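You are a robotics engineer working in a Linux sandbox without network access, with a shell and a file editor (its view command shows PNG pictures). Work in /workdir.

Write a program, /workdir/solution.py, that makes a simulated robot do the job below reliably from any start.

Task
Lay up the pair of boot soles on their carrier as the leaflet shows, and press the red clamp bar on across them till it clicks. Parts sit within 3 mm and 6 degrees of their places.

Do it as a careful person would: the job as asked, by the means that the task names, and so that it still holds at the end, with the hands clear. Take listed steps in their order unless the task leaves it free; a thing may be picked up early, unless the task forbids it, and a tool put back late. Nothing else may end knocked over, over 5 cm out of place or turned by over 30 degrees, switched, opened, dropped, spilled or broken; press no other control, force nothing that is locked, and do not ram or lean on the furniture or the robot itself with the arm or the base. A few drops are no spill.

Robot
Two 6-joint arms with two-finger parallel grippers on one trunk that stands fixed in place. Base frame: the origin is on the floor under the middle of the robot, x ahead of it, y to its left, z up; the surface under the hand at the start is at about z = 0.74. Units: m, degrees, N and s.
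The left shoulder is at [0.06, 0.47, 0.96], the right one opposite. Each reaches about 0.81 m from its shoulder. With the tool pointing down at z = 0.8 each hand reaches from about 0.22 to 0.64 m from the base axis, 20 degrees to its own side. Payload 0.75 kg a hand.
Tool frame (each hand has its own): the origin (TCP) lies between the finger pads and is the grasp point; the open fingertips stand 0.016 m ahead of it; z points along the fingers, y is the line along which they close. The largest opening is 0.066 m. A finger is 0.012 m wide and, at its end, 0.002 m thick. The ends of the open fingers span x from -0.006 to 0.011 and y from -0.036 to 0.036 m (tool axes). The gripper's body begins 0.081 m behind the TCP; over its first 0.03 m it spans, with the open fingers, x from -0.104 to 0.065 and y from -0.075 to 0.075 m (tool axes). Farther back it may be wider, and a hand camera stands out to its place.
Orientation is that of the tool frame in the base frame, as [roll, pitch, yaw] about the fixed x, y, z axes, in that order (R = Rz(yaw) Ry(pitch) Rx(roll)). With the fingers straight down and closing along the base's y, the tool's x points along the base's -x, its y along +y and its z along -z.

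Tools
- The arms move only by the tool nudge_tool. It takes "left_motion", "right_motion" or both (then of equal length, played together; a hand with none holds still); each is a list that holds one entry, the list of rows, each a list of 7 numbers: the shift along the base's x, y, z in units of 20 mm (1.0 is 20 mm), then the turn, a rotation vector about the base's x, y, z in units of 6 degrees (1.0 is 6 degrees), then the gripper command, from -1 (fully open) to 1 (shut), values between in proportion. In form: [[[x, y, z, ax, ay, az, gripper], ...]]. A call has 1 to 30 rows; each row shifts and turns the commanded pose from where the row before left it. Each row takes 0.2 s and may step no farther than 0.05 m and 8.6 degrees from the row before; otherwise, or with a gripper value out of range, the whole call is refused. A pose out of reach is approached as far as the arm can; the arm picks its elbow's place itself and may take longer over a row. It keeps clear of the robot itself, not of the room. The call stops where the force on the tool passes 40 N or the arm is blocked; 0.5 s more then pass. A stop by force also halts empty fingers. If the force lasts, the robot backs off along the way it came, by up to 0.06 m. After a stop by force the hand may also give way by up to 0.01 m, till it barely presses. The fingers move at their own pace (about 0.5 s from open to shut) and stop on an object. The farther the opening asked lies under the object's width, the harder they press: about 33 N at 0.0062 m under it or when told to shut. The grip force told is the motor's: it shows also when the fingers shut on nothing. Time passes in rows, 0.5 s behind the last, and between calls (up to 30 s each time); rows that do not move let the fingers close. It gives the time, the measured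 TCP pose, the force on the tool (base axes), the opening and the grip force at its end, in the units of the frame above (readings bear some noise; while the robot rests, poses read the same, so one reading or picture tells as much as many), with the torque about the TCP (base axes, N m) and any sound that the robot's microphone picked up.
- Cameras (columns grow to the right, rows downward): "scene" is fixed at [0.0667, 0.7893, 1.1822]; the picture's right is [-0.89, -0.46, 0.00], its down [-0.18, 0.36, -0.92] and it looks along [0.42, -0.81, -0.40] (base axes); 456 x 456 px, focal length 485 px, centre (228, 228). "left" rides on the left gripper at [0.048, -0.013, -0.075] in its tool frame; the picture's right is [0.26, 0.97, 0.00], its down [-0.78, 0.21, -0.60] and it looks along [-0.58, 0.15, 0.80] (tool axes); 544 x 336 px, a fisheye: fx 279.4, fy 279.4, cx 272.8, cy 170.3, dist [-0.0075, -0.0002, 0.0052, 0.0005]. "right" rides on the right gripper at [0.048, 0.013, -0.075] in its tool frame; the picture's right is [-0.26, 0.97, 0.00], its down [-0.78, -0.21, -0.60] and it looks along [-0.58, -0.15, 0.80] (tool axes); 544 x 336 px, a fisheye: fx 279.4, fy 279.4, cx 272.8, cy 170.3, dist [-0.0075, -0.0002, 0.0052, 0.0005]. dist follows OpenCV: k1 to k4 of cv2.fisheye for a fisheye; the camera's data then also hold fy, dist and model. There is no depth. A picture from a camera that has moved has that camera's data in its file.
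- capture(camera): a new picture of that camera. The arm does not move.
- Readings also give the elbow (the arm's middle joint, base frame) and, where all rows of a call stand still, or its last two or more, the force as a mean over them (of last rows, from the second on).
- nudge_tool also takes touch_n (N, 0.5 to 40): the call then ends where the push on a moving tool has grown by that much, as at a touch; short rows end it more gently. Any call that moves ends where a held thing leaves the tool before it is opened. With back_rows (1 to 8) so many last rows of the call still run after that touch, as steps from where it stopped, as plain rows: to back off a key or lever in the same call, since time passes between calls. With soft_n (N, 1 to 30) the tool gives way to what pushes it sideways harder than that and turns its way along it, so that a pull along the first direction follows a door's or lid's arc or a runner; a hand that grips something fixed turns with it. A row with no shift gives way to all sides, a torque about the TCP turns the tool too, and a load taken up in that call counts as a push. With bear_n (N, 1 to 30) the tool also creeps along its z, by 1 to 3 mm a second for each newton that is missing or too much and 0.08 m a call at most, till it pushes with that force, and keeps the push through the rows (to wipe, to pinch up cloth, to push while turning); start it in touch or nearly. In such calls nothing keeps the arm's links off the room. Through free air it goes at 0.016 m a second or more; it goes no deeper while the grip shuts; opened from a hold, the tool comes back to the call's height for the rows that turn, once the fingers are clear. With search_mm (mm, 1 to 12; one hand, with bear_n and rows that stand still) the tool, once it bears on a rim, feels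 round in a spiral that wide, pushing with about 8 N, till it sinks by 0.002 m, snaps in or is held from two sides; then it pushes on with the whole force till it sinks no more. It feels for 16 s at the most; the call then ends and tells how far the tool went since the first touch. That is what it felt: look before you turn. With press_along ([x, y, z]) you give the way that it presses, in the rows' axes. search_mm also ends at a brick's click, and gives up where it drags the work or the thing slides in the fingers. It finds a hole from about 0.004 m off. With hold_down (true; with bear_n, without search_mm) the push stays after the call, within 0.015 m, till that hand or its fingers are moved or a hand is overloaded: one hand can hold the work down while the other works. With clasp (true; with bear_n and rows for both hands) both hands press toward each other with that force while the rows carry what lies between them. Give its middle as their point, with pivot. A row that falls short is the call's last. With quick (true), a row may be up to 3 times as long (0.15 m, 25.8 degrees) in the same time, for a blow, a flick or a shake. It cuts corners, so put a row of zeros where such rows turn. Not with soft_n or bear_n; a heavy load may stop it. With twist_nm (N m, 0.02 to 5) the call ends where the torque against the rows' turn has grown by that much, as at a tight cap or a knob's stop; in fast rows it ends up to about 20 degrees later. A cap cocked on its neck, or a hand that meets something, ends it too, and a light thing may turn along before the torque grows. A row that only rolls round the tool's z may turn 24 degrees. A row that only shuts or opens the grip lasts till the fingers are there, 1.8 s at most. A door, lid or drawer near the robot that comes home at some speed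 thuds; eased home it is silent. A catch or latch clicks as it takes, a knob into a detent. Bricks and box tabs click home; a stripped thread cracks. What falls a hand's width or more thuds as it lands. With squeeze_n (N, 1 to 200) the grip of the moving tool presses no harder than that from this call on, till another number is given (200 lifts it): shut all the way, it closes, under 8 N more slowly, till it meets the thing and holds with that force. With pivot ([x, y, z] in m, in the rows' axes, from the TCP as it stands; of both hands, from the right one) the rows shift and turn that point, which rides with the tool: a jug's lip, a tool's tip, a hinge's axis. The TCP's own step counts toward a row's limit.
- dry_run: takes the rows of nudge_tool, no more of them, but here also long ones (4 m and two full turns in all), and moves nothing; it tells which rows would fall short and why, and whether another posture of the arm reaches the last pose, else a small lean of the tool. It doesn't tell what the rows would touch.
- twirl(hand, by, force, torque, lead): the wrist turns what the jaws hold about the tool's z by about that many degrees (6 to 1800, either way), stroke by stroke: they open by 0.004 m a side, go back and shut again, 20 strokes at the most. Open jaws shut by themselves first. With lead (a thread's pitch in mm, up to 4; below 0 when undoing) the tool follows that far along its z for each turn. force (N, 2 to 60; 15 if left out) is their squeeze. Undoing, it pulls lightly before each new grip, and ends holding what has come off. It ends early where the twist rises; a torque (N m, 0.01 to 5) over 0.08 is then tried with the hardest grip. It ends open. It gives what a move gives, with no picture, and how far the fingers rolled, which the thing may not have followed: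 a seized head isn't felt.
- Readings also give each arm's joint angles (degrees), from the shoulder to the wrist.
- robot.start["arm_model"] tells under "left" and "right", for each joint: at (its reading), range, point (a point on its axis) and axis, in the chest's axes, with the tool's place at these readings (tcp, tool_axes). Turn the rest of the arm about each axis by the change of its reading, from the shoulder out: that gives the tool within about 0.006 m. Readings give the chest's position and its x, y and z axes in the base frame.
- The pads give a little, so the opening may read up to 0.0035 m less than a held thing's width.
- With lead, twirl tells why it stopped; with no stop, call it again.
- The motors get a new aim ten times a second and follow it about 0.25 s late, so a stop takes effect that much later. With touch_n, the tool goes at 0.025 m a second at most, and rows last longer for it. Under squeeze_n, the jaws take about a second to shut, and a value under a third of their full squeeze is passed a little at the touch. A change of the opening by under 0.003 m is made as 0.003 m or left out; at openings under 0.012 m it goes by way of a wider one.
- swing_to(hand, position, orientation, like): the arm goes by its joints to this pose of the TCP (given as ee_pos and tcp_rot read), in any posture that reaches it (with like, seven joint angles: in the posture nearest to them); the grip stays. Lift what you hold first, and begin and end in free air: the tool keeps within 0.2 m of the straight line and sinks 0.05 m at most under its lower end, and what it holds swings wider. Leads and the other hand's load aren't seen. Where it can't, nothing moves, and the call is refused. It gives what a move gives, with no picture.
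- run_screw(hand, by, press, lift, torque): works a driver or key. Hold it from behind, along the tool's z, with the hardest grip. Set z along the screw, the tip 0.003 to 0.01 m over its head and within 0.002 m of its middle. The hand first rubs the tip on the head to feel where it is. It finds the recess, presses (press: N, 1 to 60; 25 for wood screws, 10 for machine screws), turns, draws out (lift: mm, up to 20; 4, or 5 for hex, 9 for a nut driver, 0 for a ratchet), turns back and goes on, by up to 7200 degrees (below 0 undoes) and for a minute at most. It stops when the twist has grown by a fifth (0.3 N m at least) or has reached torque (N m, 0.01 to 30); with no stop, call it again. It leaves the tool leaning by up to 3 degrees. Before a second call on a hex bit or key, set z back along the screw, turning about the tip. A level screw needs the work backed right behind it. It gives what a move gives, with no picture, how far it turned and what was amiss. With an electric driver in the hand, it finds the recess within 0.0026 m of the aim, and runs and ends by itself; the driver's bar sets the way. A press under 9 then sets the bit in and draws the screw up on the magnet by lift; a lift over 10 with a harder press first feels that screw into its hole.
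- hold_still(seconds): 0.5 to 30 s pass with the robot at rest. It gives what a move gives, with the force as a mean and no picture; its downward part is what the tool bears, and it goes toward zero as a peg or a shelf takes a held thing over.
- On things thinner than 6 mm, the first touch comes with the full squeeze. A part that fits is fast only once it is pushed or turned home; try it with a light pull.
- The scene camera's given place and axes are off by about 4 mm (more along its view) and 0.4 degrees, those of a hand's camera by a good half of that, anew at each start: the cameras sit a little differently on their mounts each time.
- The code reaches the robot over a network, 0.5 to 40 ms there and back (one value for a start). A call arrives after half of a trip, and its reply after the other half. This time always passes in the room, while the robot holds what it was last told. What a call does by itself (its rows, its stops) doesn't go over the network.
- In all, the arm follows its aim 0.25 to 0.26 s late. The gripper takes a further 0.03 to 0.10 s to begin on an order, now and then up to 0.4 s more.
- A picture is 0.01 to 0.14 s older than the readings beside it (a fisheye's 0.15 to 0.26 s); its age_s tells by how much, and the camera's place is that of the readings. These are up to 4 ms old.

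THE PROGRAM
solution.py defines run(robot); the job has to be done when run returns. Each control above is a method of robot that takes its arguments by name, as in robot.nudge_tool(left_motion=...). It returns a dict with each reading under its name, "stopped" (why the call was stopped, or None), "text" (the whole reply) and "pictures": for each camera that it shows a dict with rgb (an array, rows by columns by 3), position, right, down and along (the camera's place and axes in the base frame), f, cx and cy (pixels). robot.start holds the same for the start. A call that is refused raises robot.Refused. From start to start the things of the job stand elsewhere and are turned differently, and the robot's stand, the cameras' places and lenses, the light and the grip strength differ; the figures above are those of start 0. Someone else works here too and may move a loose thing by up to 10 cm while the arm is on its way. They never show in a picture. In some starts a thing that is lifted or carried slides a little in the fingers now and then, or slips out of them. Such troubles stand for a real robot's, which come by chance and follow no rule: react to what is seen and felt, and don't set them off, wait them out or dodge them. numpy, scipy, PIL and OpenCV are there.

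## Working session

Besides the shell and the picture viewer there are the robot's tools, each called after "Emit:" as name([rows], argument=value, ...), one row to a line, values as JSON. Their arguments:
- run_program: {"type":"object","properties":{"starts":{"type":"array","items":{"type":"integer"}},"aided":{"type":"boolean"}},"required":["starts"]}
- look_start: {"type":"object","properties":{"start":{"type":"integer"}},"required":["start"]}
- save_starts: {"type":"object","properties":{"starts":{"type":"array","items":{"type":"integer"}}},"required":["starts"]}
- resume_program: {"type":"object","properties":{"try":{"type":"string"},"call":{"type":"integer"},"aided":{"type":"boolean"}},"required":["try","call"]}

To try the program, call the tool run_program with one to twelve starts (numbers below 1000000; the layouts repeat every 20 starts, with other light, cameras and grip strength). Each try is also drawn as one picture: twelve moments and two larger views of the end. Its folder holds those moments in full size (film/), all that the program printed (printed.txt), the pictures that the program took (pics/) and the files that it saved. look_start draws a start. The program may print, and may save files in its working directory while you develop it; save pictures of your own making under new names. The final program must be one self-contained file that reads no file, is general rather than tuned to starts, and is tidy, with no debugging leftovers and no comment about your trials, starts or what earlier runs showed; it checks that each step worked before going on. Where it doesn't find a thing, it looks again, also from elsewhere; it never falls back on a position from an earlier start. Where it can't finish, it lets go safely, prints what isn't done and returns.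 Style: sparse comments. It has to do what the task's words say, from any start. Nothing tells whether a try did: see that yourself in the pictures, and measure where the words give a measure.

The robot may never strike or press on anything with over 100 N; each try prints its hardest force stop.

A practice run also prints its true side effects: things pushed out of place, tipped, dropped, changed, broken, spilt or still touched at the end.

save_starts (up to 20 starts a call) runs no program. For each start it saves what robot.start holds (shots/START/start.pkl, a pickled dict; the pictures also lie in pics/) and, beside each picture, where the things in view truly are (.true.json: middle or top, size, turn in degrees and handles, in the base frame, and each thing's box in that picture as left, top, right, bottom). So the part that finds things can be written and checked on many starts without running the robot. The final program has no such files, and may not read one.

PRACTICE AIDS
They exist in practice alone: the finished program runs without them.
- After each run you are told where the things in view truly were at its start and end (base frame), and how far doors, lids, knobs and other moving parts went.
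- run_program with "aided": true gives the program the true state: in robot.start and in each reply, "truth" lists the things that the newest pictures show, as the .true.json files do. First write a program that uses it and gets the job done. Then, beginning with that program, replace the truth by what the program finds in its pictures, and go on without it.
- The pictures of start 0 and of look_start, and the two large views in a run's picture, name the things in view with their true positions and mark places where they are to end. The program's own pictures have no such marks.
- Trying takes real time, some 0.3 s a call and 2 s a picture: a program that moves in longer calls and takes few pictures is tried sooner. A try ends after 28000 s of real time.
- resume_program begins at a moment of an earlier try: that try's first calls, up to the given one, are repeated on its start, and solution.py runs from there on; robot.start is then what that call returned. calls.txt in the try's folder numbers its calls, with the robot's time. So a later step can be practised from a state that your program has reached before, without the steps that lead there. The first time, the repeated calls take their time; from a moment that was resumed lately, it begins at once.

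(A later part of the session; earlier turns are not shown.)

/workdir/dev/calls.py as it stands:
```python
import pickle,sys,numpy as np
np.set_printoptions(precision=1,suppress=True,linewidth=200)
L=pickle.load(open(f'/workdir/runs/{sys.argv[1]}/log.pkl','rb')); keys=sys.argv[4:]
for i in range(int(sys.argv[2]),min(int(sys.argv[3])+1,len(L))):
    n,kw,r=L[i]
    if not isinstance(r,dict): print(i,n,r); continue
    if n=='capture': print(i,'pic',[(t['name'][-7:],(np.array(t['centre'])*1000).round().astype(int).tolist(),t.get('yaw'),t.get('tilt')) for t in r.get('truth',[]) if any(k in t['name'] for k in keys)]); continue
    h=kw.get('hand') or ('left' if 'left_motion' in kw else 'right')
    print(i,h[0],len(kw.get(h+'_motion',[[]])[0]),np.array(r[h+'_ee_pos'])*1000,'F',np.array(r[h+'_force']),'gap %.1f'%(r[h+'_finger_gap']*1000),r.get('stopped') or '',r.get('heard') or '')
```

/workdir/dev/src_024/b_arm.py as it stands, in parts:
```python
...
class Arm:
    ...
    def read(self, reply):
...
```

```bash
cd /workdir; grep -E ' (dry|poke) ' runs/024_start65/notes.txt | awk '$1>235 && $1<300' | cut -c1-90; echo; grep -E ' (dry|poke) ' runs/024_start98/notes.txt | awk '$1>50 && $1<115' | cut -c1-90; python3 dev/calls.py 024_start65 245 262 counter | cut -c1-150
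```

```text
240 t582 dry  [-1.34  0.14  1.7   0.19]
242 t586 dry  [-0.99 -0.1  -0.19  0.21]
244 t591 dry  [-0.33  1.48  0.93 -0.36]
246 t595 dry  [ 1.65  0.27 -0.71  0.22]
248 t599 dry  [-0.14 -0.6   0.25 -0.1 ]
250 t601 poke  [-1.06 -0.07 -1.17  1.77  5.56  8.12  3.3 ]
253 t606 dry  [ 1.69  0.75 -2.03 -0.05]
255 t610 dry  [-0.78 -3.04  0.6   0.02]
257 t614 dry  [-1.04  1.19  0.31  0.03]
259 t618 dry  [0.86 0.45 0.79 0.13]
261 t620 poke  [-1.06  2.25  0.21  2.44  5.4   5.83 -1.2 ]
264 t625 dry  [ 0.01 -0.64  0.18 -0.3 ]
266 t627 poke  [-1.21 -0.58 -0.02  1.29  6.69 10.85  4.2 ]
269 t632 dry  [ 0.88  1.45 -0.12  0.25]
271 t636 dry  [-0.44  0.37 -0.21 -0.07]
273 t638 poke  [-0.07  2.2  -0.9   2.54  4.69  6.02  8.4 ]
276 t643 dry  [ 0.47 -2.04 -0.91 -0.03]
278 t647 dry  [-0.54 -0.76 -0.17  0.02]
280 t650 poke  [-2.9   0.18 -0.48  3.2   5.9   7.96  4.8 ]
283 t654 dry  [ 0.77  0.46 -1.74 -0.25]
285 t658 dry  [-0.38  0.15  2.1   0.25]
287 t660 poke  [-0.97  1.98  0.02  2.19  5.7   6.19  0.8 ]
290 t665 dry  [-1.24  0.09  1.26  0.08]
292 t669 dry  [ 0.13 -0.11  0.43 -0.07]
294 t671 poke  [-2.18  2.49 -0.13  3.29  5.49  6.08  8.4 ]

60 t166 dry  [ 0.11 -0.28  1.38  0.04]
62 t168 poke  [ 0.59 -0.62  0.05  0.85  3.55  3.67  9.3 ]
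65 t173 dry  [-1.2   1.76 -1.25 -0.07]
67 t177 dry  [-0.04 -0.83 -0.06 -0.23]
69 t181 dry  [ 1.49 -0.88  2.24  0.2 ]
71 t185 dry  [-0.84  0.47 -0.17 -0.19]
73 t189 dry  [ 0.08 -0.6   1.95 -0.03]
75 t191 poke  [0.86 0.05 0.09 0.86 3.6  3.7  4.  ]
78 t195 dry  [ 0.42 -0.05 -0.55  0.21]
80 t198 poke  [ 1.61 -0.37  0.21  1.65  5.27  5.46  3.7 ]
83 t202 dry  [-0.55  1.45  0.41 -0.05]
85 t206 dry  [ 1.15 -0.06  0.7   0.07]
87 t210 dry  [ 0.78 -0.79  0.81 -0.07]
89 t214 dry  [0.51 0.26 0.2  0.11]
91 t216 poke  [0.34 1.13 0.11 1.18 3.58 3.88 0.5 ]
94 t221 dry  [-2.46  0.53 -2.2  -0.1 ]
96 t225 dry  [ 0.09  0.52 -0.06  0.17]
98 t227 poke  [ 1.4  -0.76  0.32  1.6   4.7   5.07  0.5 ]
101 t232 dry  [ 0.33 -0.39  0.4  -0.08]
103 t234 poke  [ 2.99 -0.3  -0.11  2.99  5.51  5.85  9.3 ]
106 t239 dry  [ 0.55  0.11  0.56 -0.04]
108 t242 dry  [-0.33  0.06  0.47 -0.07]
110 t245 poke  [0.35 0.79 0.03 0.86 3.53 3.64 9.4 ]
245 l 6 [344.7  87.4 839.5] F [ 1.5 -1.2 -0.5] gap 1.8  
246 l 9 [342.4  89.7 832.6] F [ 2.5 -3.   1.8] gap 1.8  
247 l 6 [342.5  88.8 839.8] F [ 1.2 -0.9 -1. ] gap 1.8  
248 l 9 [344.1  90.7 833.6] F [-1.3  1.3 -0.9] gap 1.8  
249 l 8 [344.3  89.3 830.2] F [-1.   0.4  3.3] gap 2.0  
250 pic [('counter', [372, 121, 806], -93.0, 3), ('counter', [325, -174, 774], 17.0, 10)]
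251 l 7 [344.2  89.1 839.1] F [-0.5  2.3 -0.5] gap 1.8  
252 pic [('counter', [372, 121, 814], -93.0, 1), ('counter', [325, -174, 774], 17.0, 10)]
253 l 9 [342.7  89.4 831.9] F [ 0.4 -1.8  1.5] gap 2.0  
254 l 7 [343.   89.1 839.5] F [ 0.6 -3.  -1.1] gap 1.8  
255 l 9 [345.2  92.9 834.3] F [0.4 0.4 0.7] gap 1.8  
256 l 6 [346.   91.6 840.8] F [ 0.6 -1.  -0.8] gap 1.8  
257 l 8 [345.1  88.8 834.1] F [ 0.9 -0.7 -0.8] gap 1.8  
258 l 6 [345.   88.7 839.2] F [ 0.2 -1.3 -0.7] gap 1.8  
259 l 9 [343.4  89.7 834.7] F [ 0.1  0.9 -1.4] gap 1.8  
260 l 8 [344.6  88.5 829.9] F [-0.8  1.4 -1.2] gap 1.8  
261 pic [('counter', [372, 120, 804], -93.0, 0), ('counter', [325, -174, 774], 17.0, 10)]
262 l 7 [344.9  88.  838.2] F [-0.2 -1.1 -0.9] gap 1.8  
```

```bash
cd /workdir; cat > dev/pk3.py <<'E'
exec(open('/workdir/dev/pk.py').read().split("if __name__")[0])
G=[]
for r in rows:
    if r[3]==1: G.append([])
    if G: G[-1].append(r)
sg=-1 if kind=='counter' else 1; out=[];B=[]
for g in G:
    d=np.array([np.r_[r[5][:2]-sg*np.array(r[4][:2]),r[5][2]-(r[4][4]+r[4][5])/2] for r in g]); b=d.mean(0); B.append(b)
    out.append('%s:%s n%d(%.1f %.1f %.1f)'%(g[0][0][-2:],g[0][2],len(g),*b))
B=np.array(B); print(kind,'mean',B.mean(0).round(2),'sd',B.std(0).round(2),'pokes %.2f'%np.mean([len(g) for g in G]))
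if len(sys.argv)>3 or kind in('counter','guard'): print(' '.join(o for o,b in zip(out,B) if np.hypot(*b[:2])>1.5))
E
for k in cushion shank pad counter guard; do python3 dev/pk3.py $k '022*'; python3 dev/pk3.py $k '024*'; done
```

```text
cushion mean [-0.16 -0.1   0.43] sd [0.39 0.42 0.58] pokes 1.69
cushion mean [-0.04 -0.18  0.23] sd [0.55 0.65 0.67] pokes 2.54
shank mean [-0.24  0.07 -0.71] sd [0.76 0.61 0.62] pokes 1.83
shank mean [ 0.39 -0.11 -0.57] sd [0.84 1.01 0.64] pokes 2.00
pad mean [-0.35  0.21 -0.3 ] sd [0.76 0.77 0.92] pokes 2.00
pad mean [ 0.22  0.05 -0.55] sd [0.83 0.71 0.88] pokes 2.00
counter mean [ 1.23 -0.28  0.53] sd [0.7  0.92 0.83] pokes 2.38
61:r10 n1(1.5 -1.6 -0.7) 62:l10 n5(3.6 0.9 -0.4) 64:r10 n2(1.5 0.4 -0.2) 66:r10 n8(1.7 0.6 -0.4) 69:r10 n2(1.5 -0.4 0.7) 70:r10 n1(1.7 0.6 0.6) 72:l10 n1(1.7 0.5 0.9) 73:l10 n1(0.3 -3.2 0.8) 73:r10 n4(1.3 1.2 2.1) 75:r10 n5(1.5 -1.0 0.3) 76:r10 n2(1.9 -0.7 1.8)
counter mean [2.15 0.26 0.44] sd [5.29 2.15 1.04] pokes 3.68
63:r10 n4(2.9 -0.1 -0.7) 65:l10 n7(3.0 2.0 0.4) 65:l10 n6(1.6 0.1 -0.9) 65:r10 n7(-3.0 1.3 3.8) 68:r10 n3(1.2 -1.2 1.6) 74:l10 n1(2.0 -0.5 0.1) 77:l10 n1(2.5 0.4 -1.1) 77:r10 n1(1.2 1.9 0.1) 79:r10 n2(0.2 -1.5 0.8) 81:l10 n7(1.8 -0.2 -0.9) 81:r10 n3(0.6 -2.3 0.9) 86:l10 n7(29.0 10.1 1.8) 86:l10 n2(2.7 0.0 -0.9) 86:r10 n7(1.8 -1.3 1.5) 86:r10 n6(2.2 0.9 0.3) 98:r10 n6(1.4 -1.0 1.0)
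guard mean [-1.02  0.09  0.92] sd [0.7  1.36 1.26] pokes 2.69
61:r45 n8(-1.8 0.8 -0.0) 62:r40 n3(-0.5 -1.5 2.0) 64:l40 n2(-2.1 1.0 0.6) 64:r35 n8(-2.5 0.3 -0.1) 66:r40 n5(-1.3 -0.8 2.0) 70:l30 n3(-0.5 1.6 2.4) 70:r40 n5(-2.6 -2.8 2.9) 71:r35 n2(-1.1 -1.1 0.7) 75:l20 n3(-1.1 3.1 4.3) 75:l30 n1(-0.8 1.9 1.1) 76:r20 n6(-1.1 -3.7 3.4) 78:r45 n2(-1.6 0.4 0.2)
guard mean [-1.19 -0.18  1.04] sd [0.9  1.43 1.33] pokes 2.96
60:r35 n4(-2.0 1.1 -1.2) 63:l20 n7(0.0 3.4 5.1) 65:r35 n3(-3.4 -2.1 2.7) 67:l25 n2(-1.2 0.9 1.0) 67:r30 n3(-1.5 -0.1 0.6) 77:l40 n5(-1.7 0.4 0.6) 77:r40 n5(-1.6 1.1 -0.8) 79:r30 n1(-0.9 -2.8 2.6) 81:l40 n7(-2.1 1.6 1.3) 81:r40 n5(-3.5 -1.6 2.6) 84:l40 n1(0.4 -1.6 -0.4) 84:r35 n3(-1.8 -3.5 2.9) 98:r45 n2(-1.6 -0.9 0.8)
```

```bash
cd /workdir; cat > dev/pk4.py <<'E'
exec(open('/workdir/dev/pk.py').read().split("if __name__")[0])
from scipy.optimize import minimize
R=[r for r in rows if '86' not in r[0]]
side=lambda r: 1
X=np.array([r[4][:2] for r in R]); ok=np.array([r[5][2]<4.5 for r in R]); T=np.array([r[5][:2] for r in R])
for nm,X in(('est',X),('true',T)):
    def nll(p):
        P=(1/(1+np.exp((np.hypot((X[:,0]-p[0])*p[4],X[:,1]-p[1])-p[2])/p[3]))).clip(.02,.98); return -np.log(np.where(ok,P,1-P)).sum()
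    print(kind,nm,len(X),'rate %.2f'%ok.mean(),'mean',X.mean(0).round(2),'sd',X.std(0).round(2),'centre,radius,softness,xscale',minimize(nll,[0,0,1.5,.5,1],method='Nelder-Mead').x.round(2))
for tag in('022','024'):
    F=[r for r in R if r[3]==1 and r[0][:3]==tag]; X=np.array([r[4][:2] for r in F]); print('  first',tag,len(F),'in %.2f'%np.mean([r[5][2]<4.5 for r in F]),'est mean',X.mean(0).round(2),'sd',X.std(0).round(2))
E
for k in cushion shank pad counter guard; do python3 dev/pk4.py $k '022*' '024*'; done
```

```text
cushion est 98 rate 0.72 mean [0.36 0.13] sd [0.79 0.84] centre,radius,softness,xscale [-6.1000e-01  2.0000e-01  8.4763e+02  2.8894e+02  4.9317e+02]
cushion true 98 rate 0.72 mean [ 0.31 -0.04] sd [0.82 0.91] centre,radius,softness,xscale [-0.34  0.08  2.4   0.69  1.6 ]
  first 022 26 in 0.69 est mean [0.28 0.23] sd [0.66 0.65]
  first 024 22 in 0.91 est mean [0.43 0.09] sd [0.66 0.82]
shank est 88 rate 0.74 mean [0.19 0.06] sd [1.02 0.94] centre,radius,softness,xscale [0.   0.   0.84 0.01 0.08]
shank true 88 rate 0.74 mean [0.32 0.1 ] sd [1.13 1.12] centre,radius,softness,xscale [-0.26  0.21  1.61  0.18  0.88]
  first 022 24 in 0.79 est mean [ 0.14 -0.01] sd [1.06 0.8 ]
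  first 024 21 in 0.67 est mean [0.11 0.14] sd [1.23 1.27]
pad est 94 rate 0.59 mean [0.24 0.08] sd [1.09 1.1 ] centre,radius,softness,xscale [-6.00000e-01  1.45000e+00  1.09595e+03  1.16130e+03 -6.94150e+02]
pad true 94 rate 0.59 mean [-0.16  0.11] sd [1.45 1.14] centre,radius,softness,xscale [-6.00000000e-02  5.51736200e+04  1.81098256e+09  1.26058505e+09
  1.26148747e+09]
  first 022 25 in 0.68 est mean [0.07 0.14] sd [0.69 1.05]
  first 024 23 in 0.70 est mean [0.82 0.17] sd [1.38 1.23]
counter est 138 rate 0.42 mean [-0.6  -0.11] sd [1.65 1.26] centre,radius,softness,xscale [ 3.04 -5.36  9.07  0.44  2.32]
counter true 138 rate 0.42 mean [1.77 0.15] sd [1.61 1.37] centre,radius,softness,xscale [0.   0.   1.69 0.2  0.9 ]
  first 022 24 in 0.38 est mean [-0.76 -0.37] sd [1.26 1.12]
  first 024 24 in 0.54 est mean [-0.51 -0.15] sd [1.33 0.95]
guard est 140 rate 0.56 mean [ 0.58 -0.28] sd [1.44 1.86] centre,radius,softness,xscale [ 5.20000000e-01 -2.63641916e+09  1.20882289e+12  8.09689044e+11
  9.00477243e+11]
guard true 140 rate 0.56 mean [-0.8  -0.26] sd [1.26 1.56] centre,radius,softness,xscale [-0.6  -0.37  2.48  0.77  2.18]
  first 022 26 in 0.58 est mean [ 0.69 -0.48] sd [1.31 1.84]
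  first 024 23 in 0.74 est mean [0.53 0.13] sd [1.47 1.86]/workdir/dev/pk4.py:8: RuntimeWarning: overflow encountered in exp
  P=(1/(1+np.exp((np.hypot((X[:,0]-p[0])*p[4],X[:,1]-p[1])-p[2])/p[3]))).clip(.02,.98); return -np.log(np.where(ok,P,1-P)).sum()
```

```bash
cd /workdir; ls; wc -l src/*.py; cat build.sh; ls dev; ls runs 2>/dev/null | tail -30
```

```text
build.sh
dev
kin0.py
pics
runs
shots
solution.py
src
start0
v
  139 src/a_geom.py
   96 src/b_arm.py
  226 src/c_shapes.py
  266 src/d_vision.py
   13 src/e_colour.py
  186 src/f_plan.py
  324 src/g_job.py
  321 src/h_lay.py
 1571 total
#!/bin/bash
cd /workdir
if [ "$1" = final ]; then cat src/[a-y]_*.py | grep -v '#dbg$' > solution.py; else cat src/[a-y]_*.py dev/rec.py $2 > solution.py; fi
python3 -c "import ast;ast.parse(open('solution.py').read())"
a1.py
base.py
bundle.py
calls.py
cam0.py
car.pkl
cs.py
cs2.py
e1.py
e2.py
e3.py
e4.py
e5.py
e6.py
e7.py
e8.py
e9.py
ed.py
fin.py
fitcar.py
fitfinger.py
fitlib.py
fitpart.py
fol.py
fr.py
fr2.py
fr3.py
hv.py
kin.py
lib.py
lint.py
mont.py
n.sh
pk.py
pk2.py
pk3.py
pk4.py
plot.py
prof.py
rec.py
replay.py
s.py
sol_022.py
src_022
src_024
st.py
t.py
t_dry.py
tplan.py
tr.py
x1.py
x2.py
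x3.py
x4.py
y1.py
y2.py
y3.py
y4.py
y5.py
y6.py
y7.py
y8.py
y9.py
z1.py
z10.py
z11.py
z12.py
z13.py
z2.py
z3.py
z4.py
z5.py
z6.py
z7.py
z8.py
z9.py
021_start53
021_start55
021_start56
021_start58
021_start59
022_start61
022_start62
022_start64
022_start66
022_start69
022_start70
022_start71
022_start72
022_start73
022_start75
022_start76
022_start78
023_start64
024_start60
024_start63
024_start65
024_start67
024_start68
024_start74
024_start77
024_start79
024_start81
024_start84
024_start86
024_start98
```

```bash
cd /workdir; cat src/a_geom.py src/b_arm.py
```

```text
"""Lay up a pair of boot soles on their carrier and press the clamp bar on. Lengths in mm, angles in degrees."""
import contextlib
import copy

import cv2
import numpy as np
from scipy.interpolate import CubicSpline
from scipy.ndimage import gaussian_filter1d
from scipy.spatial.transform import Rotation

# ---------------------------------------------------------------- geometry


def turn(axis, angle):
    a = np.radians(angle)
    i, j = (axis + 1) % 3, (axis + 2) % 3
    T = np.zeros(np.shape(a) + (4, 4))
    T[..., axis, axis] = T[..., 3, 3] = 1
    T[..., i, i] = T[..., j, j] = np.cos(a)
    T[..., j, i] = np.sin(a)
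    T[..., i, j] = -np.sin(a)
    return T


def shift(x=0, y=0, z=0):
    T = np.zeros(np.broadcast(x, y, z).shape + (4, 4)) + np.eye(4)
    T[..., 0, 3], T[..., 1, 3], T[..., 2, 3] = x, y, z
    return T


def level(x, y, z, yaw):
    return shift(x, y, z) @ turn(2, yaw)


def pose(R, p):
    T = shift(*p)
    T[:3, :3] = R
    return T


def inv(T):
    return np.linalg.inv(T)


def apply(T, X):
    return np.asarray(X) @ np.swapaxes(T[..., :3, :3], -1, -2) + (T[..., None, :3, 3] if T.ndim > 2 else T[:3, 3])


def twist(d):
    return pose(Rotation.from_rotvec(d[3:], degrees=True).as_matrix(), d[:3])


def gap_between(A, B):
    """Shift and rotation vector that take B to A, in the common frame."""
    return np.r_[A[:3, 3] - B[:3, 3], Rotation.from_matrix(A[:3, :3] @ B[:3, :3].T).as_rotvec(degrees=True)]


def heading(T):
    return np.degrees(np.arctan2(T[..., 1, 0], T[..., 0, 0]))


def tilt(T):
    return np.degrees(np.arccos(np.clip(T[..., 2, 2], -1, 1)))


def levelled(T, point):
    return level(*apply(T, point), heading(T)) @ shift(*-point)


def wrap(a, period=360):
    return (a + period / 2) % period - period / 2


def norm(v):
    return np.linalg.norm(v, axis=-1)


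def unit(v):
    return v / (norm(v)[..., None] + 1e-12)


# ---------------------------------------------------------------- kinematics

SIDE = {'left': 1, 'right': -1}
UPPER, KINK, FORE, HAND = 305.85, 11.227, 300.0, 199.8
DOWN = turn(1, 180)


def shoulder(hand):
    return np.array([60, 470 * SIDE[hand], 960.0])


def links(hand, q):
    """Frames at the six joints, then the tool's."""
    q = np.moveaxis(np.asarray(q, float), -1, 0)
    F = [shift(*shoulder(hand)) @ turn(2, q[0])]
    F.append(F[-1] @ turn(1, q[1] + KINK))
    F.append(F[-1] @ shift(z=UPPER) @ turn(1, q[2] - KINK))
    F.append(F[-1] @ shift(z=FORE) @ turn(2, q[3]))
    F.append(F[-1] @ turn(1, q[4]))
    F.append(F[-1] @ turn(2, q[5]))
    return F + [F[-1] @ shift(z=HAND)]


def fk(hand, q):
    return links(hand, q)[-1]


def ik(hand, T, straightest=1.0):
    """Joint angles, and by how much the wrist falls short with the elbow no straighter than given."""
    W = T[..., :3, 3] - HAND * T[..., :3, 2] - shoulder(hand)
    waist = np.degrees(np.arctan2(W[..., 1], W[..., 0]))
    longest = np.sqrt(UPPER ** 2 + FORE ** 2 + 2 * UPPER * FORE * np.cos(np.radians(straightest)))
    bend = np.arccos((np.minimum(norm(W), longest) ** 2 - UPPER ** 2 - FORE ** 2) / (2 * UPPER * FORE))
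    upper = np.degrees(np.arctan2(norm(W[..., :2]), W[..., 2]) - np.arctan2(FORE * np.sin(bend), UPPER + FORE * np.cos(bend)))
    M = turn(1, -upper - np.degrees(bend)) @ turn(2, -waist) @ T
    wrist = np.degrees([np.arctan2(M[..., 1, 2], M[..., 0, 2]), np.arccos(np.clip(M[..., 2, 2], -1, 1)), np.arctan2(M[..., 2, 1], -M[..., 2, 0])])
    return np.stack([waist, upper - KINK, np.degrees(bend) + KINK, *wrist], -1), np.maximum(norm(W) - longest, 0)


def joint_axes(F):
    return np.array([f[:3, k] for f, k in zip(F, (2, 1, 1, 2, 1, 2))]), np.array([f[:3, 3] for f in F[:6]])


def jacobian(hand, q, point=(0, 0, 0)):
    """Shift of a point of the tool and turn of the tool for one degree of each joint."""
    F = links(hand, q)
    axes, origins = joint_axes(F)
    return np.vstack([np.radians(np.cross(axes, apply(F[-1], point) - origins)).T, axes.T])


def gravity(hand, q):
    """Torque of the arm's own weight at each joint, N m."""
    F = links(hand, q)
    axes, origins = joint_axes(F)
    torque = np.zeros(6)
    for mass, link, centre in ((0.79, 1, (0, 0, 208)), (0.85, 2, (0, 0, 186)), (0.9, 5, (-12, 0, 75))):
        torque[:link + 1] += (np.cross(apply(F[link], centre) - origins, [0, 0, -9.81e-3 * mass]) * axes).sum(1)[:link + 1]
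    return torque


# ---------------------------------------------------------------- one soft arm


class Trouble(Exception):
    pass


class Arm:
    """Drives one arm in read joint angles, allowing for the sag and the friction of its joints."""
    SAG = np.array([0, -0.1, 0.35, 0, 0.05, 0]), np.array([0, 0.165, 0, 1.2, 0.3, -2.0])
    BAND = np.array([0.12, 0.5, 0.28, 0.14, 0.17, 0.22]), np.array([0, 0.072, 0, 0, 0, 0])

    def __init__(self, robot, hand):
        self.robot, self.hand = robot, hand
        self.grip, self.trim, self.heard = -1.0, np.zeros(6), ''
        self.read(robot.start)
        self.aim, self.goal, self.astray = self.q, self.q, True

    def read(self, reply):
        h = self.hand
        self.reply = reply
        self.heard += str(reply.get('heard') or '')
        self.opening = reply[h + '_finger_gap'] * 1000
        self.force = np.array(reply[h + '_force'])
        T = pose(Rotation.from_euler('xyz', reply[h + '_tcp_rot'], degrees=True).as_matrix(), np.array(reply[h + '_ee_pos']) * 1000)
        q = np.array(reply[h + '_joint angles'])[[0, 1, 3, 4, 5, 6]] * np.where([1, 0, 0, 1, 0, 1], -SIDE[h], 1)
        weight = np.r_[[1 / 0.08 ** 2] * 3, [1 / 0.04 ** 2] * 3]
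        J = jacobian(h, q)
        self.q = q + np.linalg.solve(J.T * weight @ J + np.eye(6) / 0.04 ** 2, J.T * weight @ gap_between(T, fk(h, q)))

    def sync(self, q):
        """An absolute move, after which the commanded pose is known."""
        aim = q - self.spring(q)[0]
        T = fk(self.hand, aim)
        angles = Rotation.from_matrix(T[:3, :3]).as_euler('xyz', degrees=True)
        self.read(self.robot.swing_to(hand=self.hand, position=(T[:3, 3] / 1000).tolist(), orientation=angles.tolist()))
        self.aim, self.astray = aim, False

    def withdraw(self):
        self.nudge([[0, 0, 0.7, 0, 0, 0, self.grip]] * 5)
        self.sync(ik(self.hand, fk(self.hand, self.q), 25)[0].clip(-170, 170))

    def spring(self, q):
        torque = gravity(self.hand, q)
        return self.SAG[0] + self.SAG[1] * torque + self.trim, self.BAND[0] + self.BAND[1] * abs(torque)

    def send(self, aims, **options):
        rows = []
        for aim in aims:
            start, count = self.aim, 0
            while True:
                count += 1
                T = fk(self.hand, np.linspace(start, aim, count + 1))
                steps = np.array([gap_between(b, a) for a, b in zip(T, T[1:])])
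                if norm(steps[:, :3]).max() < 48 and norm(steps[:, 3:]).max() < 8.4:
                    break
            rows += [[*(d / [20, 20, 20, 6, 6, 6]).tolist(), float(self.grip)] for d in steps]
            self.aim = np.array(aim)
        for k in range(0, len(rows), 30):
            self.nudge(rows[k:k + 30], **options)
            if self.reply['stopped']:
                self.astray = True
                raise Trouble(f"the {self.hand} arm stopped: {self.reply['stopped']}")

    def nudge(self, rows, **options):
        self.read(self.robot.nudge_tool(**{self.hand + '_motion': [rows]}, **options))

    def follow(self, path, free, onward):
        """Run through joint angles, one row each; then take the tension out so that the arm does not creep.

        Free moves show the sag. An onward move starts from where the last one was meant to end, and so keeps its error."""
        path = np.vstack([self.goal if onward else self.q, path])
        aims, way, self.goal = [], np.zeros(6), path[-1]
        for a, b in zip(path, path[1:]):
            sag, band = self.spring(a)
            new = np.where(abs(b - a) > 0.02, np.sign(b - a), way)
            if not aims or new[1] != way[1]:
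                aims.append(a - sag + 0.8 * band * new)
            way = new
            sag, band = self.spring(b)
            aims.append(b - sag + band * way)
        self.send(aims + [aims[-1]] * 2 + [path[-1] - sag])
        if free:
            self.trim += 0.25 * (self.q - path[-1]).clip(-0.5, 0.5) * (np.ptp(path, axis=0) > 1)

    def rest(self):
        self.send([self.q - self.spring(self.q)[0]])

        self.grip = float(np.clip(1 - opening / 33, -1, 1))

    def jaws(self, opening):
        self.set_grip(opening)
        self.send([self.aim] * 2)
```

```bash
cd /workdir; cat src/c_shapes.py src/e_colour.py
```

```text
# ---------------------------------------------------------------- shapes, each in its own frame with its underside at z = 0

TABLE, BOARD, SPACERS, PLATE, FLOOR, RIM, POST, PIN = 740.0, 749.0, 761.0, 750.5, 778.0, 782.0, 787.4, 798.3
SUNK = FLOOR - 6
SOLE = [(-149.8, 74.5), (-148.2, 61.8), (-142.6, 50.4), (-133.4, 41.4), (-120.9, 35.3), (-104.8, 32.1), (-83.3, 31.9), (-54.0, 34.5),
        (-30.7, 38.2), (-15.5, 38.6), (-1.6, 33.2), (16.4, 23.0), (35.7, 14.6), (55.1, 10.1), (76.4, 8.7), (96.7, 10.4), (113.7, 14.9),
        (127.6, 22.2), (138.3, 32.1), (145.6, 43.8), (148.8, 56.4), (147.6, 69.4), (142.2, 82.4), (133.1, 94.1), (120.3, 104.1),
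        (103.6, 112.1), (83.6, 117.8), (62.8, 120.7), (41.4, 119.7), (9.8, 114.9), (-18.0, 112.5), (-46.8, 113.2), (-80.6, 115.9),
        (-103.0, 116.0), (-119.5, 113.1), (-132.5, 107.1), (-142.0, 98.4), (-147.8, 87.4)]
HEEL_GROOVE = [(0, 33.67), (15.38, 33.81), (30.63, 31.9), (44.79, 26.1), (55.02, 14.85), (58.43, 0)]
TOE_GROOVE = [(0, 45.57), (15.28, 42.15), (29.88, 36.53), (42.66, 27.57), (51.91, 15.02), (55.82, 0)]
# x, y, z and yaw of each place in the left sole, in the carrier's frame; the right sole mirrors them
PLACES = {'heel cushion': (-104, 73.96, SUNK, 0), 'shank': (-22.06, 74.38, SUNK, -2.31), 'forefoot pad': (69.29, 64.26, SUNK, -7),
          'heel counter': (-83, 73.94, SUNK, 180), 'toe guard': (84.85, 62.44, SUNK, -6.49), 'insole': (0, 70, RIM, 0)}


def place(kind, side):
    if kind == 'clamp bar':
        return level(0, 0, POST, 90)
    x, y, z, yaw = PLACES[kind]
    return level(x, y * side, z, yaw * side)


def spline(points, count, closed=False, cut=0):
    P = np.vstack([points, points[:1]]) if closed else np.array(points, float)
    s = np.r_[0, np.cumsum(norm(np.diff(P, axis=0)))]
    P = CubicSpline(s, P, bc_type='periodic' if closed else 'not-a-knot')(np.linspace(0, s[-1], 600))
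    s = np.r_[0, np.cumsum(norm(np.diff(P, axis=0)))]
    at = np.linspace(cut, s[-1] - cut, count, endpoint=not closed)
    return np.stack([np.interp(at, s, c) for c in P.T], 1)


def horseshoe(half, count, cut=0):
    return spline(np.vstack([np.multiply(half, [1, -1]), half[-2::-1]]), count, cut=cut)


def circle(radius, count):
    a = np.linspace(0, 2 * np.pi, count, endpoint=False)
    return radius * np.c_[np.cos(a), np.sin(a)]


def trapezoid(length, rear, front, radius, count):
    V = np.array([(-length, -rear), (length, -front), (length, front), (-length, rear)]) / 2
    P = []
    for before, corner, after in zip(np.roll(V, 1, 0), V, np.roll(V, -1, 0)):
        u, v = unit(before - corner), unit(after - corner)
        half = np.arccos(u @ v) / 2
        a = np.arctan2(u[0], -u[1]) + np.linspace(0, np.pi - 2 * half, 12)
        P += list(corner + unit(u + v) * radius / np.sin(half) + radius * np.c_[np.cos(a), np.sin(a)])
    P = np.array(P + P[:1])
    s = np.r_[0, np.cumsum(norm(np.diff(P, axis=0)))]
    return np.stack([np.interp(np.linspace(0, s[-1], count, endpoint=False), s, c) for c in P.T], 1)


def tangents(P, closed=True):
    return unit(np.roll(P, -1, 0) - np.roll(P, 1, 0) if closed else np.gradient(P, axis=0, edge_order=2))


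def normals(P, closed=True):
    return tangents(P, closed)[:, ::-1] * [1, -1]


def lifted(P, z):
    return np.c_[P, np.broadcast_to(z, len(P))]


class Shape:
    """A plate, flat or bent: rings around its border, the way out of it there, and convex cells that fill it."""
    grain = 1

    def __init__(self, rings, out, cells, inside, outside):
        self.rings, self.out, self.cells, self.inside, self.outside = rings, out, cells, inside, outside
        self.along = tangents(rings.mean(1))
        self.points = np.vstack([rings[::2, 0], rings[::2, -1]])
        self.centre = (self.points.min(0) + self.points.max(0)) / 2
        self.foot = self.points[self.points[:, 2] < 0.01]

    def edges(self, eye):
        """Edge points, the way along and out of each, and its tone: 1 if lighter inside, -1 if darker, 0 if told by colour."""
        side = unit(np.cross(self.along, self.rings.mean(1) - eye))
        side *= np.sign((side * self.out).sum(1))[:, None]
        outermost = np.einsum('nij,nj->ni', self.rings, side).argmax(1)
        return self.rings[np.arange(len(side)), outermost], self.along, side, np.zeros(len(side))

    def hub(self, pinch):
        """The point about which it can turn in fingers that hold it at a spot."""
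        return pinch

    def squashed(self, axis, width):
        S = pose(np.eye(3) + (width / np.ptp(self.points @ axis) - 1) * np.outer(axis, axis), (0, 0, 0))
        return Shape(apply(S, self.rings), self.out, [apply(S, cell) for cell in self.cells], apply(S, self.inside), apply(S, self.outside))

    def sunk(self, depth):
        """What shows of it in a pocket."""
        shape = copy.copy(self)
        shape.rings = np.maximum(self.rings, [-np.inf, -np.inf, depth])
        shape.cells = [np.maximum(cell, [-np.inf, -np.inf, depth]) for cell in self.cells]
        return shape


def slab(outline, height, bevel, slices=1):
    n = normals(outline)
    rings = np.stack([lifted(outline - n * inset, z) for inset, z in ((bevel, 0), (0, bevel), (0, height - bevel), (bevel, height))], 1)
    cuts = np.linspace(outline[:, 0].min(), outline[:, 0].max(), slices + 1)
    slack = norm(outline[1] - outline[0])
    cells = [rings[(outline[:, 0] > a - slack) & (outline[:, 0] < b + slack)].reshape(-1, 3) for a, b in zip(cuts, cuts[1:])]
    return Shape(rings, lifted(n, 0), cells, lifted(np.vstack([outline - n * 2.5, outline - n * 6]), height), lifted(outline + n * 6, height))


class Wall(Shape):
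    def __init__(self, groove, offset, thickness, flare, cut, heights, bow, pale):
        u = np.linspace(-1, 1, 49)
        curve = horseshoe(groove, len(u), cut)
        n = normals(curve, False)
        self.base = curve + n * (offset + thickness / 2 + bow[0] * u ** 2 + bow[1] * u ** 4)[:, None]
        self.normal, self.flare = n, flare
        self.height = CubicSpline(np.linspace(-1, 1, 9), np.r_[heights[::-1], heights[1:]])(u)

        def sheet(share, out=0):
            return lifted(self.base + n * (out + flare * self.height * share)[:, None], self.height * share)

        rise = np.linspace(0.1, 0.9, 18)
        faces = [np.vstack([sheet(0, d), [sheet(s, d)[-1] for s in rise], sheet(1, d)[::-1], [sheet(s, d)[0] for s in rise[::-1]]])
                 for d in (-thickness / 2, thickness / 2)]
        ends, up = lifted(tangents(curve, False), 0), np.tile([0, 0, 1], (len(u), 1))
        out = np.vstack([-up, [ends[-1]] * len(rise), up, [-ends[0]] * len(rise)])
        corners = np.stack([sheet(s, d) for s in (0, 1) for d in (-thickness / 2, thickness / 2)], 1)
        cells = [corners[k:k + 3].reshape(-1, 3) for k in range(0, len(u) - 1, 2)]
        inside = np.vstack([sheet(s)[1:-1] for s in (0.15, 0.5, 0.85)])
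        outside = np.vstack([sheet(0.15, 12), sheet(0.15, -12), sheet(0.85, 12), sheet(0.85, -12), sheet(1) + [0, 0, 10]])
        super().__init__(np.stack(faces, 1), out, cells, inside, outside)
        self.rings = np.maximum(self.rings, [-np.inf, -np.inf, 2 * pale])
        self.grain = 1 if pale else 0.5
        self.pale, self.top, self.shown = pale, out[:, 2] > 0, np.ones(len(out), bool)
        tips, way, across = [0, -1] * 4, tangents(sheet(1), False), lifted(n, 0)
        self.band = (np.vstack([sheet(1, -thickness / 2)[1:-1], sheet(1, thickness / 2)[1:-1], sheet(1)[tips]]),
                     np.vstack([way[1:-1], way[1:-1], across[tips]]),
                     np.vstack([-across[1:-1], across[1:-1], way[tips] * np.tile([[-1], [1]], (4, 1))]))

    def edges(self, eye):
        """From near by, the top shows as a band: lighter than the wall's faces and, on a dark wall, darker than what lies behind."""
        edges = super().edges(eye)
        if norm(eye) > 260:
            return [a[self.shown] for a in edges]
        X, _, out = self.band
        tone = self.pale | ((unit(eye - X) * out).sum(1) > 0.08)
        return [np.concatenate([a[self.shown & ~self.top], b]) for a, b in zip(edges, (*self.band, tone))]

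    def hub(self, pinch):
        k = norm(self.base - pinch[:2]).argmin().clip(3, len(self.base) - 4)
        radius = norm(self.base[k + 3] - self.base[k - 3]) / norm(self.normal[k + 3] - self.normal[k - 3])
        return pinch - np.r_[self.normal[k], 0] * min(radius, 120)

    def sunk(self, depth):
        shape = copy.copy(self)
        shape.shown = self.rings[:, 0, 2] > depth + 4
        return shape


def insole(side):
    sole = spline(SOLE, 200, True)
    outline = (sole - normals(sole) * 8.85 - [0, PLACES['insole'][1]]) * [1, side]
    return slab(outline[::side], 5, 0.3, 24)


SHAPES = {'heel cushion': slab(circle(18.5, 60), 10, 0.7), 'shank': slab(trapezoid(89.3, 17.4, 17.4, 5.8, 110), 10, 0.7),
          'forefoot pad': slab(trapezoid(51.4, 41.5, 59.5, 10.2, 96), 10, 0.7), 'clamp bar': slab(trapezoid(210, 24, 24, 1, 180), 14, 0.5),
          'heel counter': Wall(HEEL_GROOVE, 0.89, 2.2, 0.071, 2.1, [52.9, 50.9, 45, 36.6, 25], (0.1, -0.72), True),
          'toe guard': Wall(TOE_GROOVE, 1.1, 2.0, 0.047, 0.85, [34.6, 33.5, 30.25, 26, 18.9], (0.45, -0.7), False),
          'left insole': insole(1), 'right insole': insole(-1)}


class Carrier:
    """The edges of both soles; each is lighter on its inner side."""
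    cells, grain = (), 1

    def __init__(self):
        self.sole = spline(SOLE, 200, True)
        self.pockets = {'heel cushion': circle(19.5, 40), 'shank': trapezoid(91.13, 19.23, 19.23, 6.8, 70),
                        'forefoot pad': trapezoid(53.1, 43.1, 61.44, 11.05, 60)}
        curves = [(np.eye(4), lifted(self.sole, RIM), normals(self.sole), False)]
        curves += [(place(kind, 1), lifted(P, 6), -normals(P), False) for kind, P in self.pockets.items()]
        for kind, half in (('heel counter', HEEL_GROOVE), ('toe guard', TOE_GROOVE)):
            P = horseshoe(half, 50, 2)
            curves.append((place(kind, 1), lifted(P, 6), normals(P, False), True))
        both = lambda parts: np.vstack([np.vstack(parts) * [1, side, 1] for side in (1, -1)])
        self.points = both([apply(T, P) for T, P, _, _ in curves])
        self.out = both([lifted(n, 0) @ T[:3, :3].T for T, _, n, _ in curves])
        self.groove = np.tile(np.concatenate([[groove] * len(P) for _, P, _, groove in curves]), 2)
        self.centre = np.array([0, 0, FLOOR])
        self.inside = both([lifted(self.sole - normals(self.sole) * 14, RIM)])
        self.outside = both([lifted(self.sole + normals(self.sole) * 7, RIM)])

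    def edges(self, eye):
        sight = eye - self.points
        seen = ~self.groove | ((sight * self.out).sum(1) < 0.85 * sight[:, 2])
        return self.points[seen], np.cross([0, 0, 1], self.out[seen]), self.out[seen], np.ones(seen.sum())


CARRIER = Carrier()
FINGERTIP = np.array([2.4, 0, 17.3])
# one finger in the tool's frame, y counted from its pad
WEDGE = np.array([(7.2, 0.2, 17.6), (7.8, 2, 17.6), (-2.5, 0.2, 17.6), (-3, 2, 17.6), (19.3, 27.4, -40), (21, 6.5, -47), (-29.8, 7.9, -60), (-24, 28, -60)])
BOSS = np.array([(x, y, z) for y in (6.3, 26.5) for x, z in [*(circle(9, 12) + [20.5, -51]), (22, -74), (-24, -74), (-24, -58)]])


def fingers(cell, opening):
    return [(cell + [0, opening / 2, 0]) * [1, side, 1] for side in (1, -1)]


class Fingers:
    """The straight edges of the open fingers."""
    cells, grain = (), 1
    centre = FINGERTIP

    def __init__(self, opening):
        lines = [(WEDGE[a], WEDGE[b], np.linspace(lo, hi, n), out) for a, b, lo, hi, n, out in
                 ((1, 4, 0.04, 0.6, 24, (1, 0, 0)), (2, 6, 0.04, 0.75, 24, (0, -1, 0)), (0, 2, 0.25, 0.75, 6, (0, -1, 1)))]
        self.points = np.vstack(fingers(np.vstack([a + (b - a) * t[:, None] for a, b, t, _ in lines]), opening))
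        self.along = np.vstack(fingers(np.vstack([[unit(b - a)] * len(t) for a, b, t, _ in lines]), 0))
        self.out = np.vstack(fingers(np.vstack([[out] * len(t) for _, _, t, out in lines]), 0))

    def edges(self, eye):
        return self.points, self.along, self.out, -np.ones(len(self.out))


def likeness(rgb, name):
    r, g, b = np.moveaxis(np.log(rgb + 6), -1, 0)
    light, red, blue = np.exp((r + g + b) / 3), r - g, b - g
    return {'light': lambda: ramp(np.log(light), 3.4, 5.3),
            'blue': lambda: ramp(blue - red, 0.25, 0.6) * ramp(blue, 0.08, 0.22) * np.maximum(ramp(light, 60, 95), ramp(red, -0.7, -0.9)),
            'yellow': lambda: ramp(blue, -0.28, -0.55) * ramp(red, 0.32, 0.2),
            'orange': lambda: ramp(red, 0.16, 0.32) * ramp(blue, -0.15, -0.35),
            'teal': lambda: ramp(red, -0.3, -0.6) * ramp(blue, 0.25, 0.12),
            'red': lambda: ramp(red, 0.3, 0.7) * ramp(blue, -0.3, -0.15),
            'white': lambda: ramp(np.hypot(red - 0.01, blue + 0.03), 0.17, 0.07) * ramp(light, 50, 75),
            'black': lambda: np.maximum(ramp(np.hypot(red + 0.01, blue - 0.02), 0.22, 0.08) * ramp(light, 190, 80), ramp(light, 60, 35))}[name]()
```

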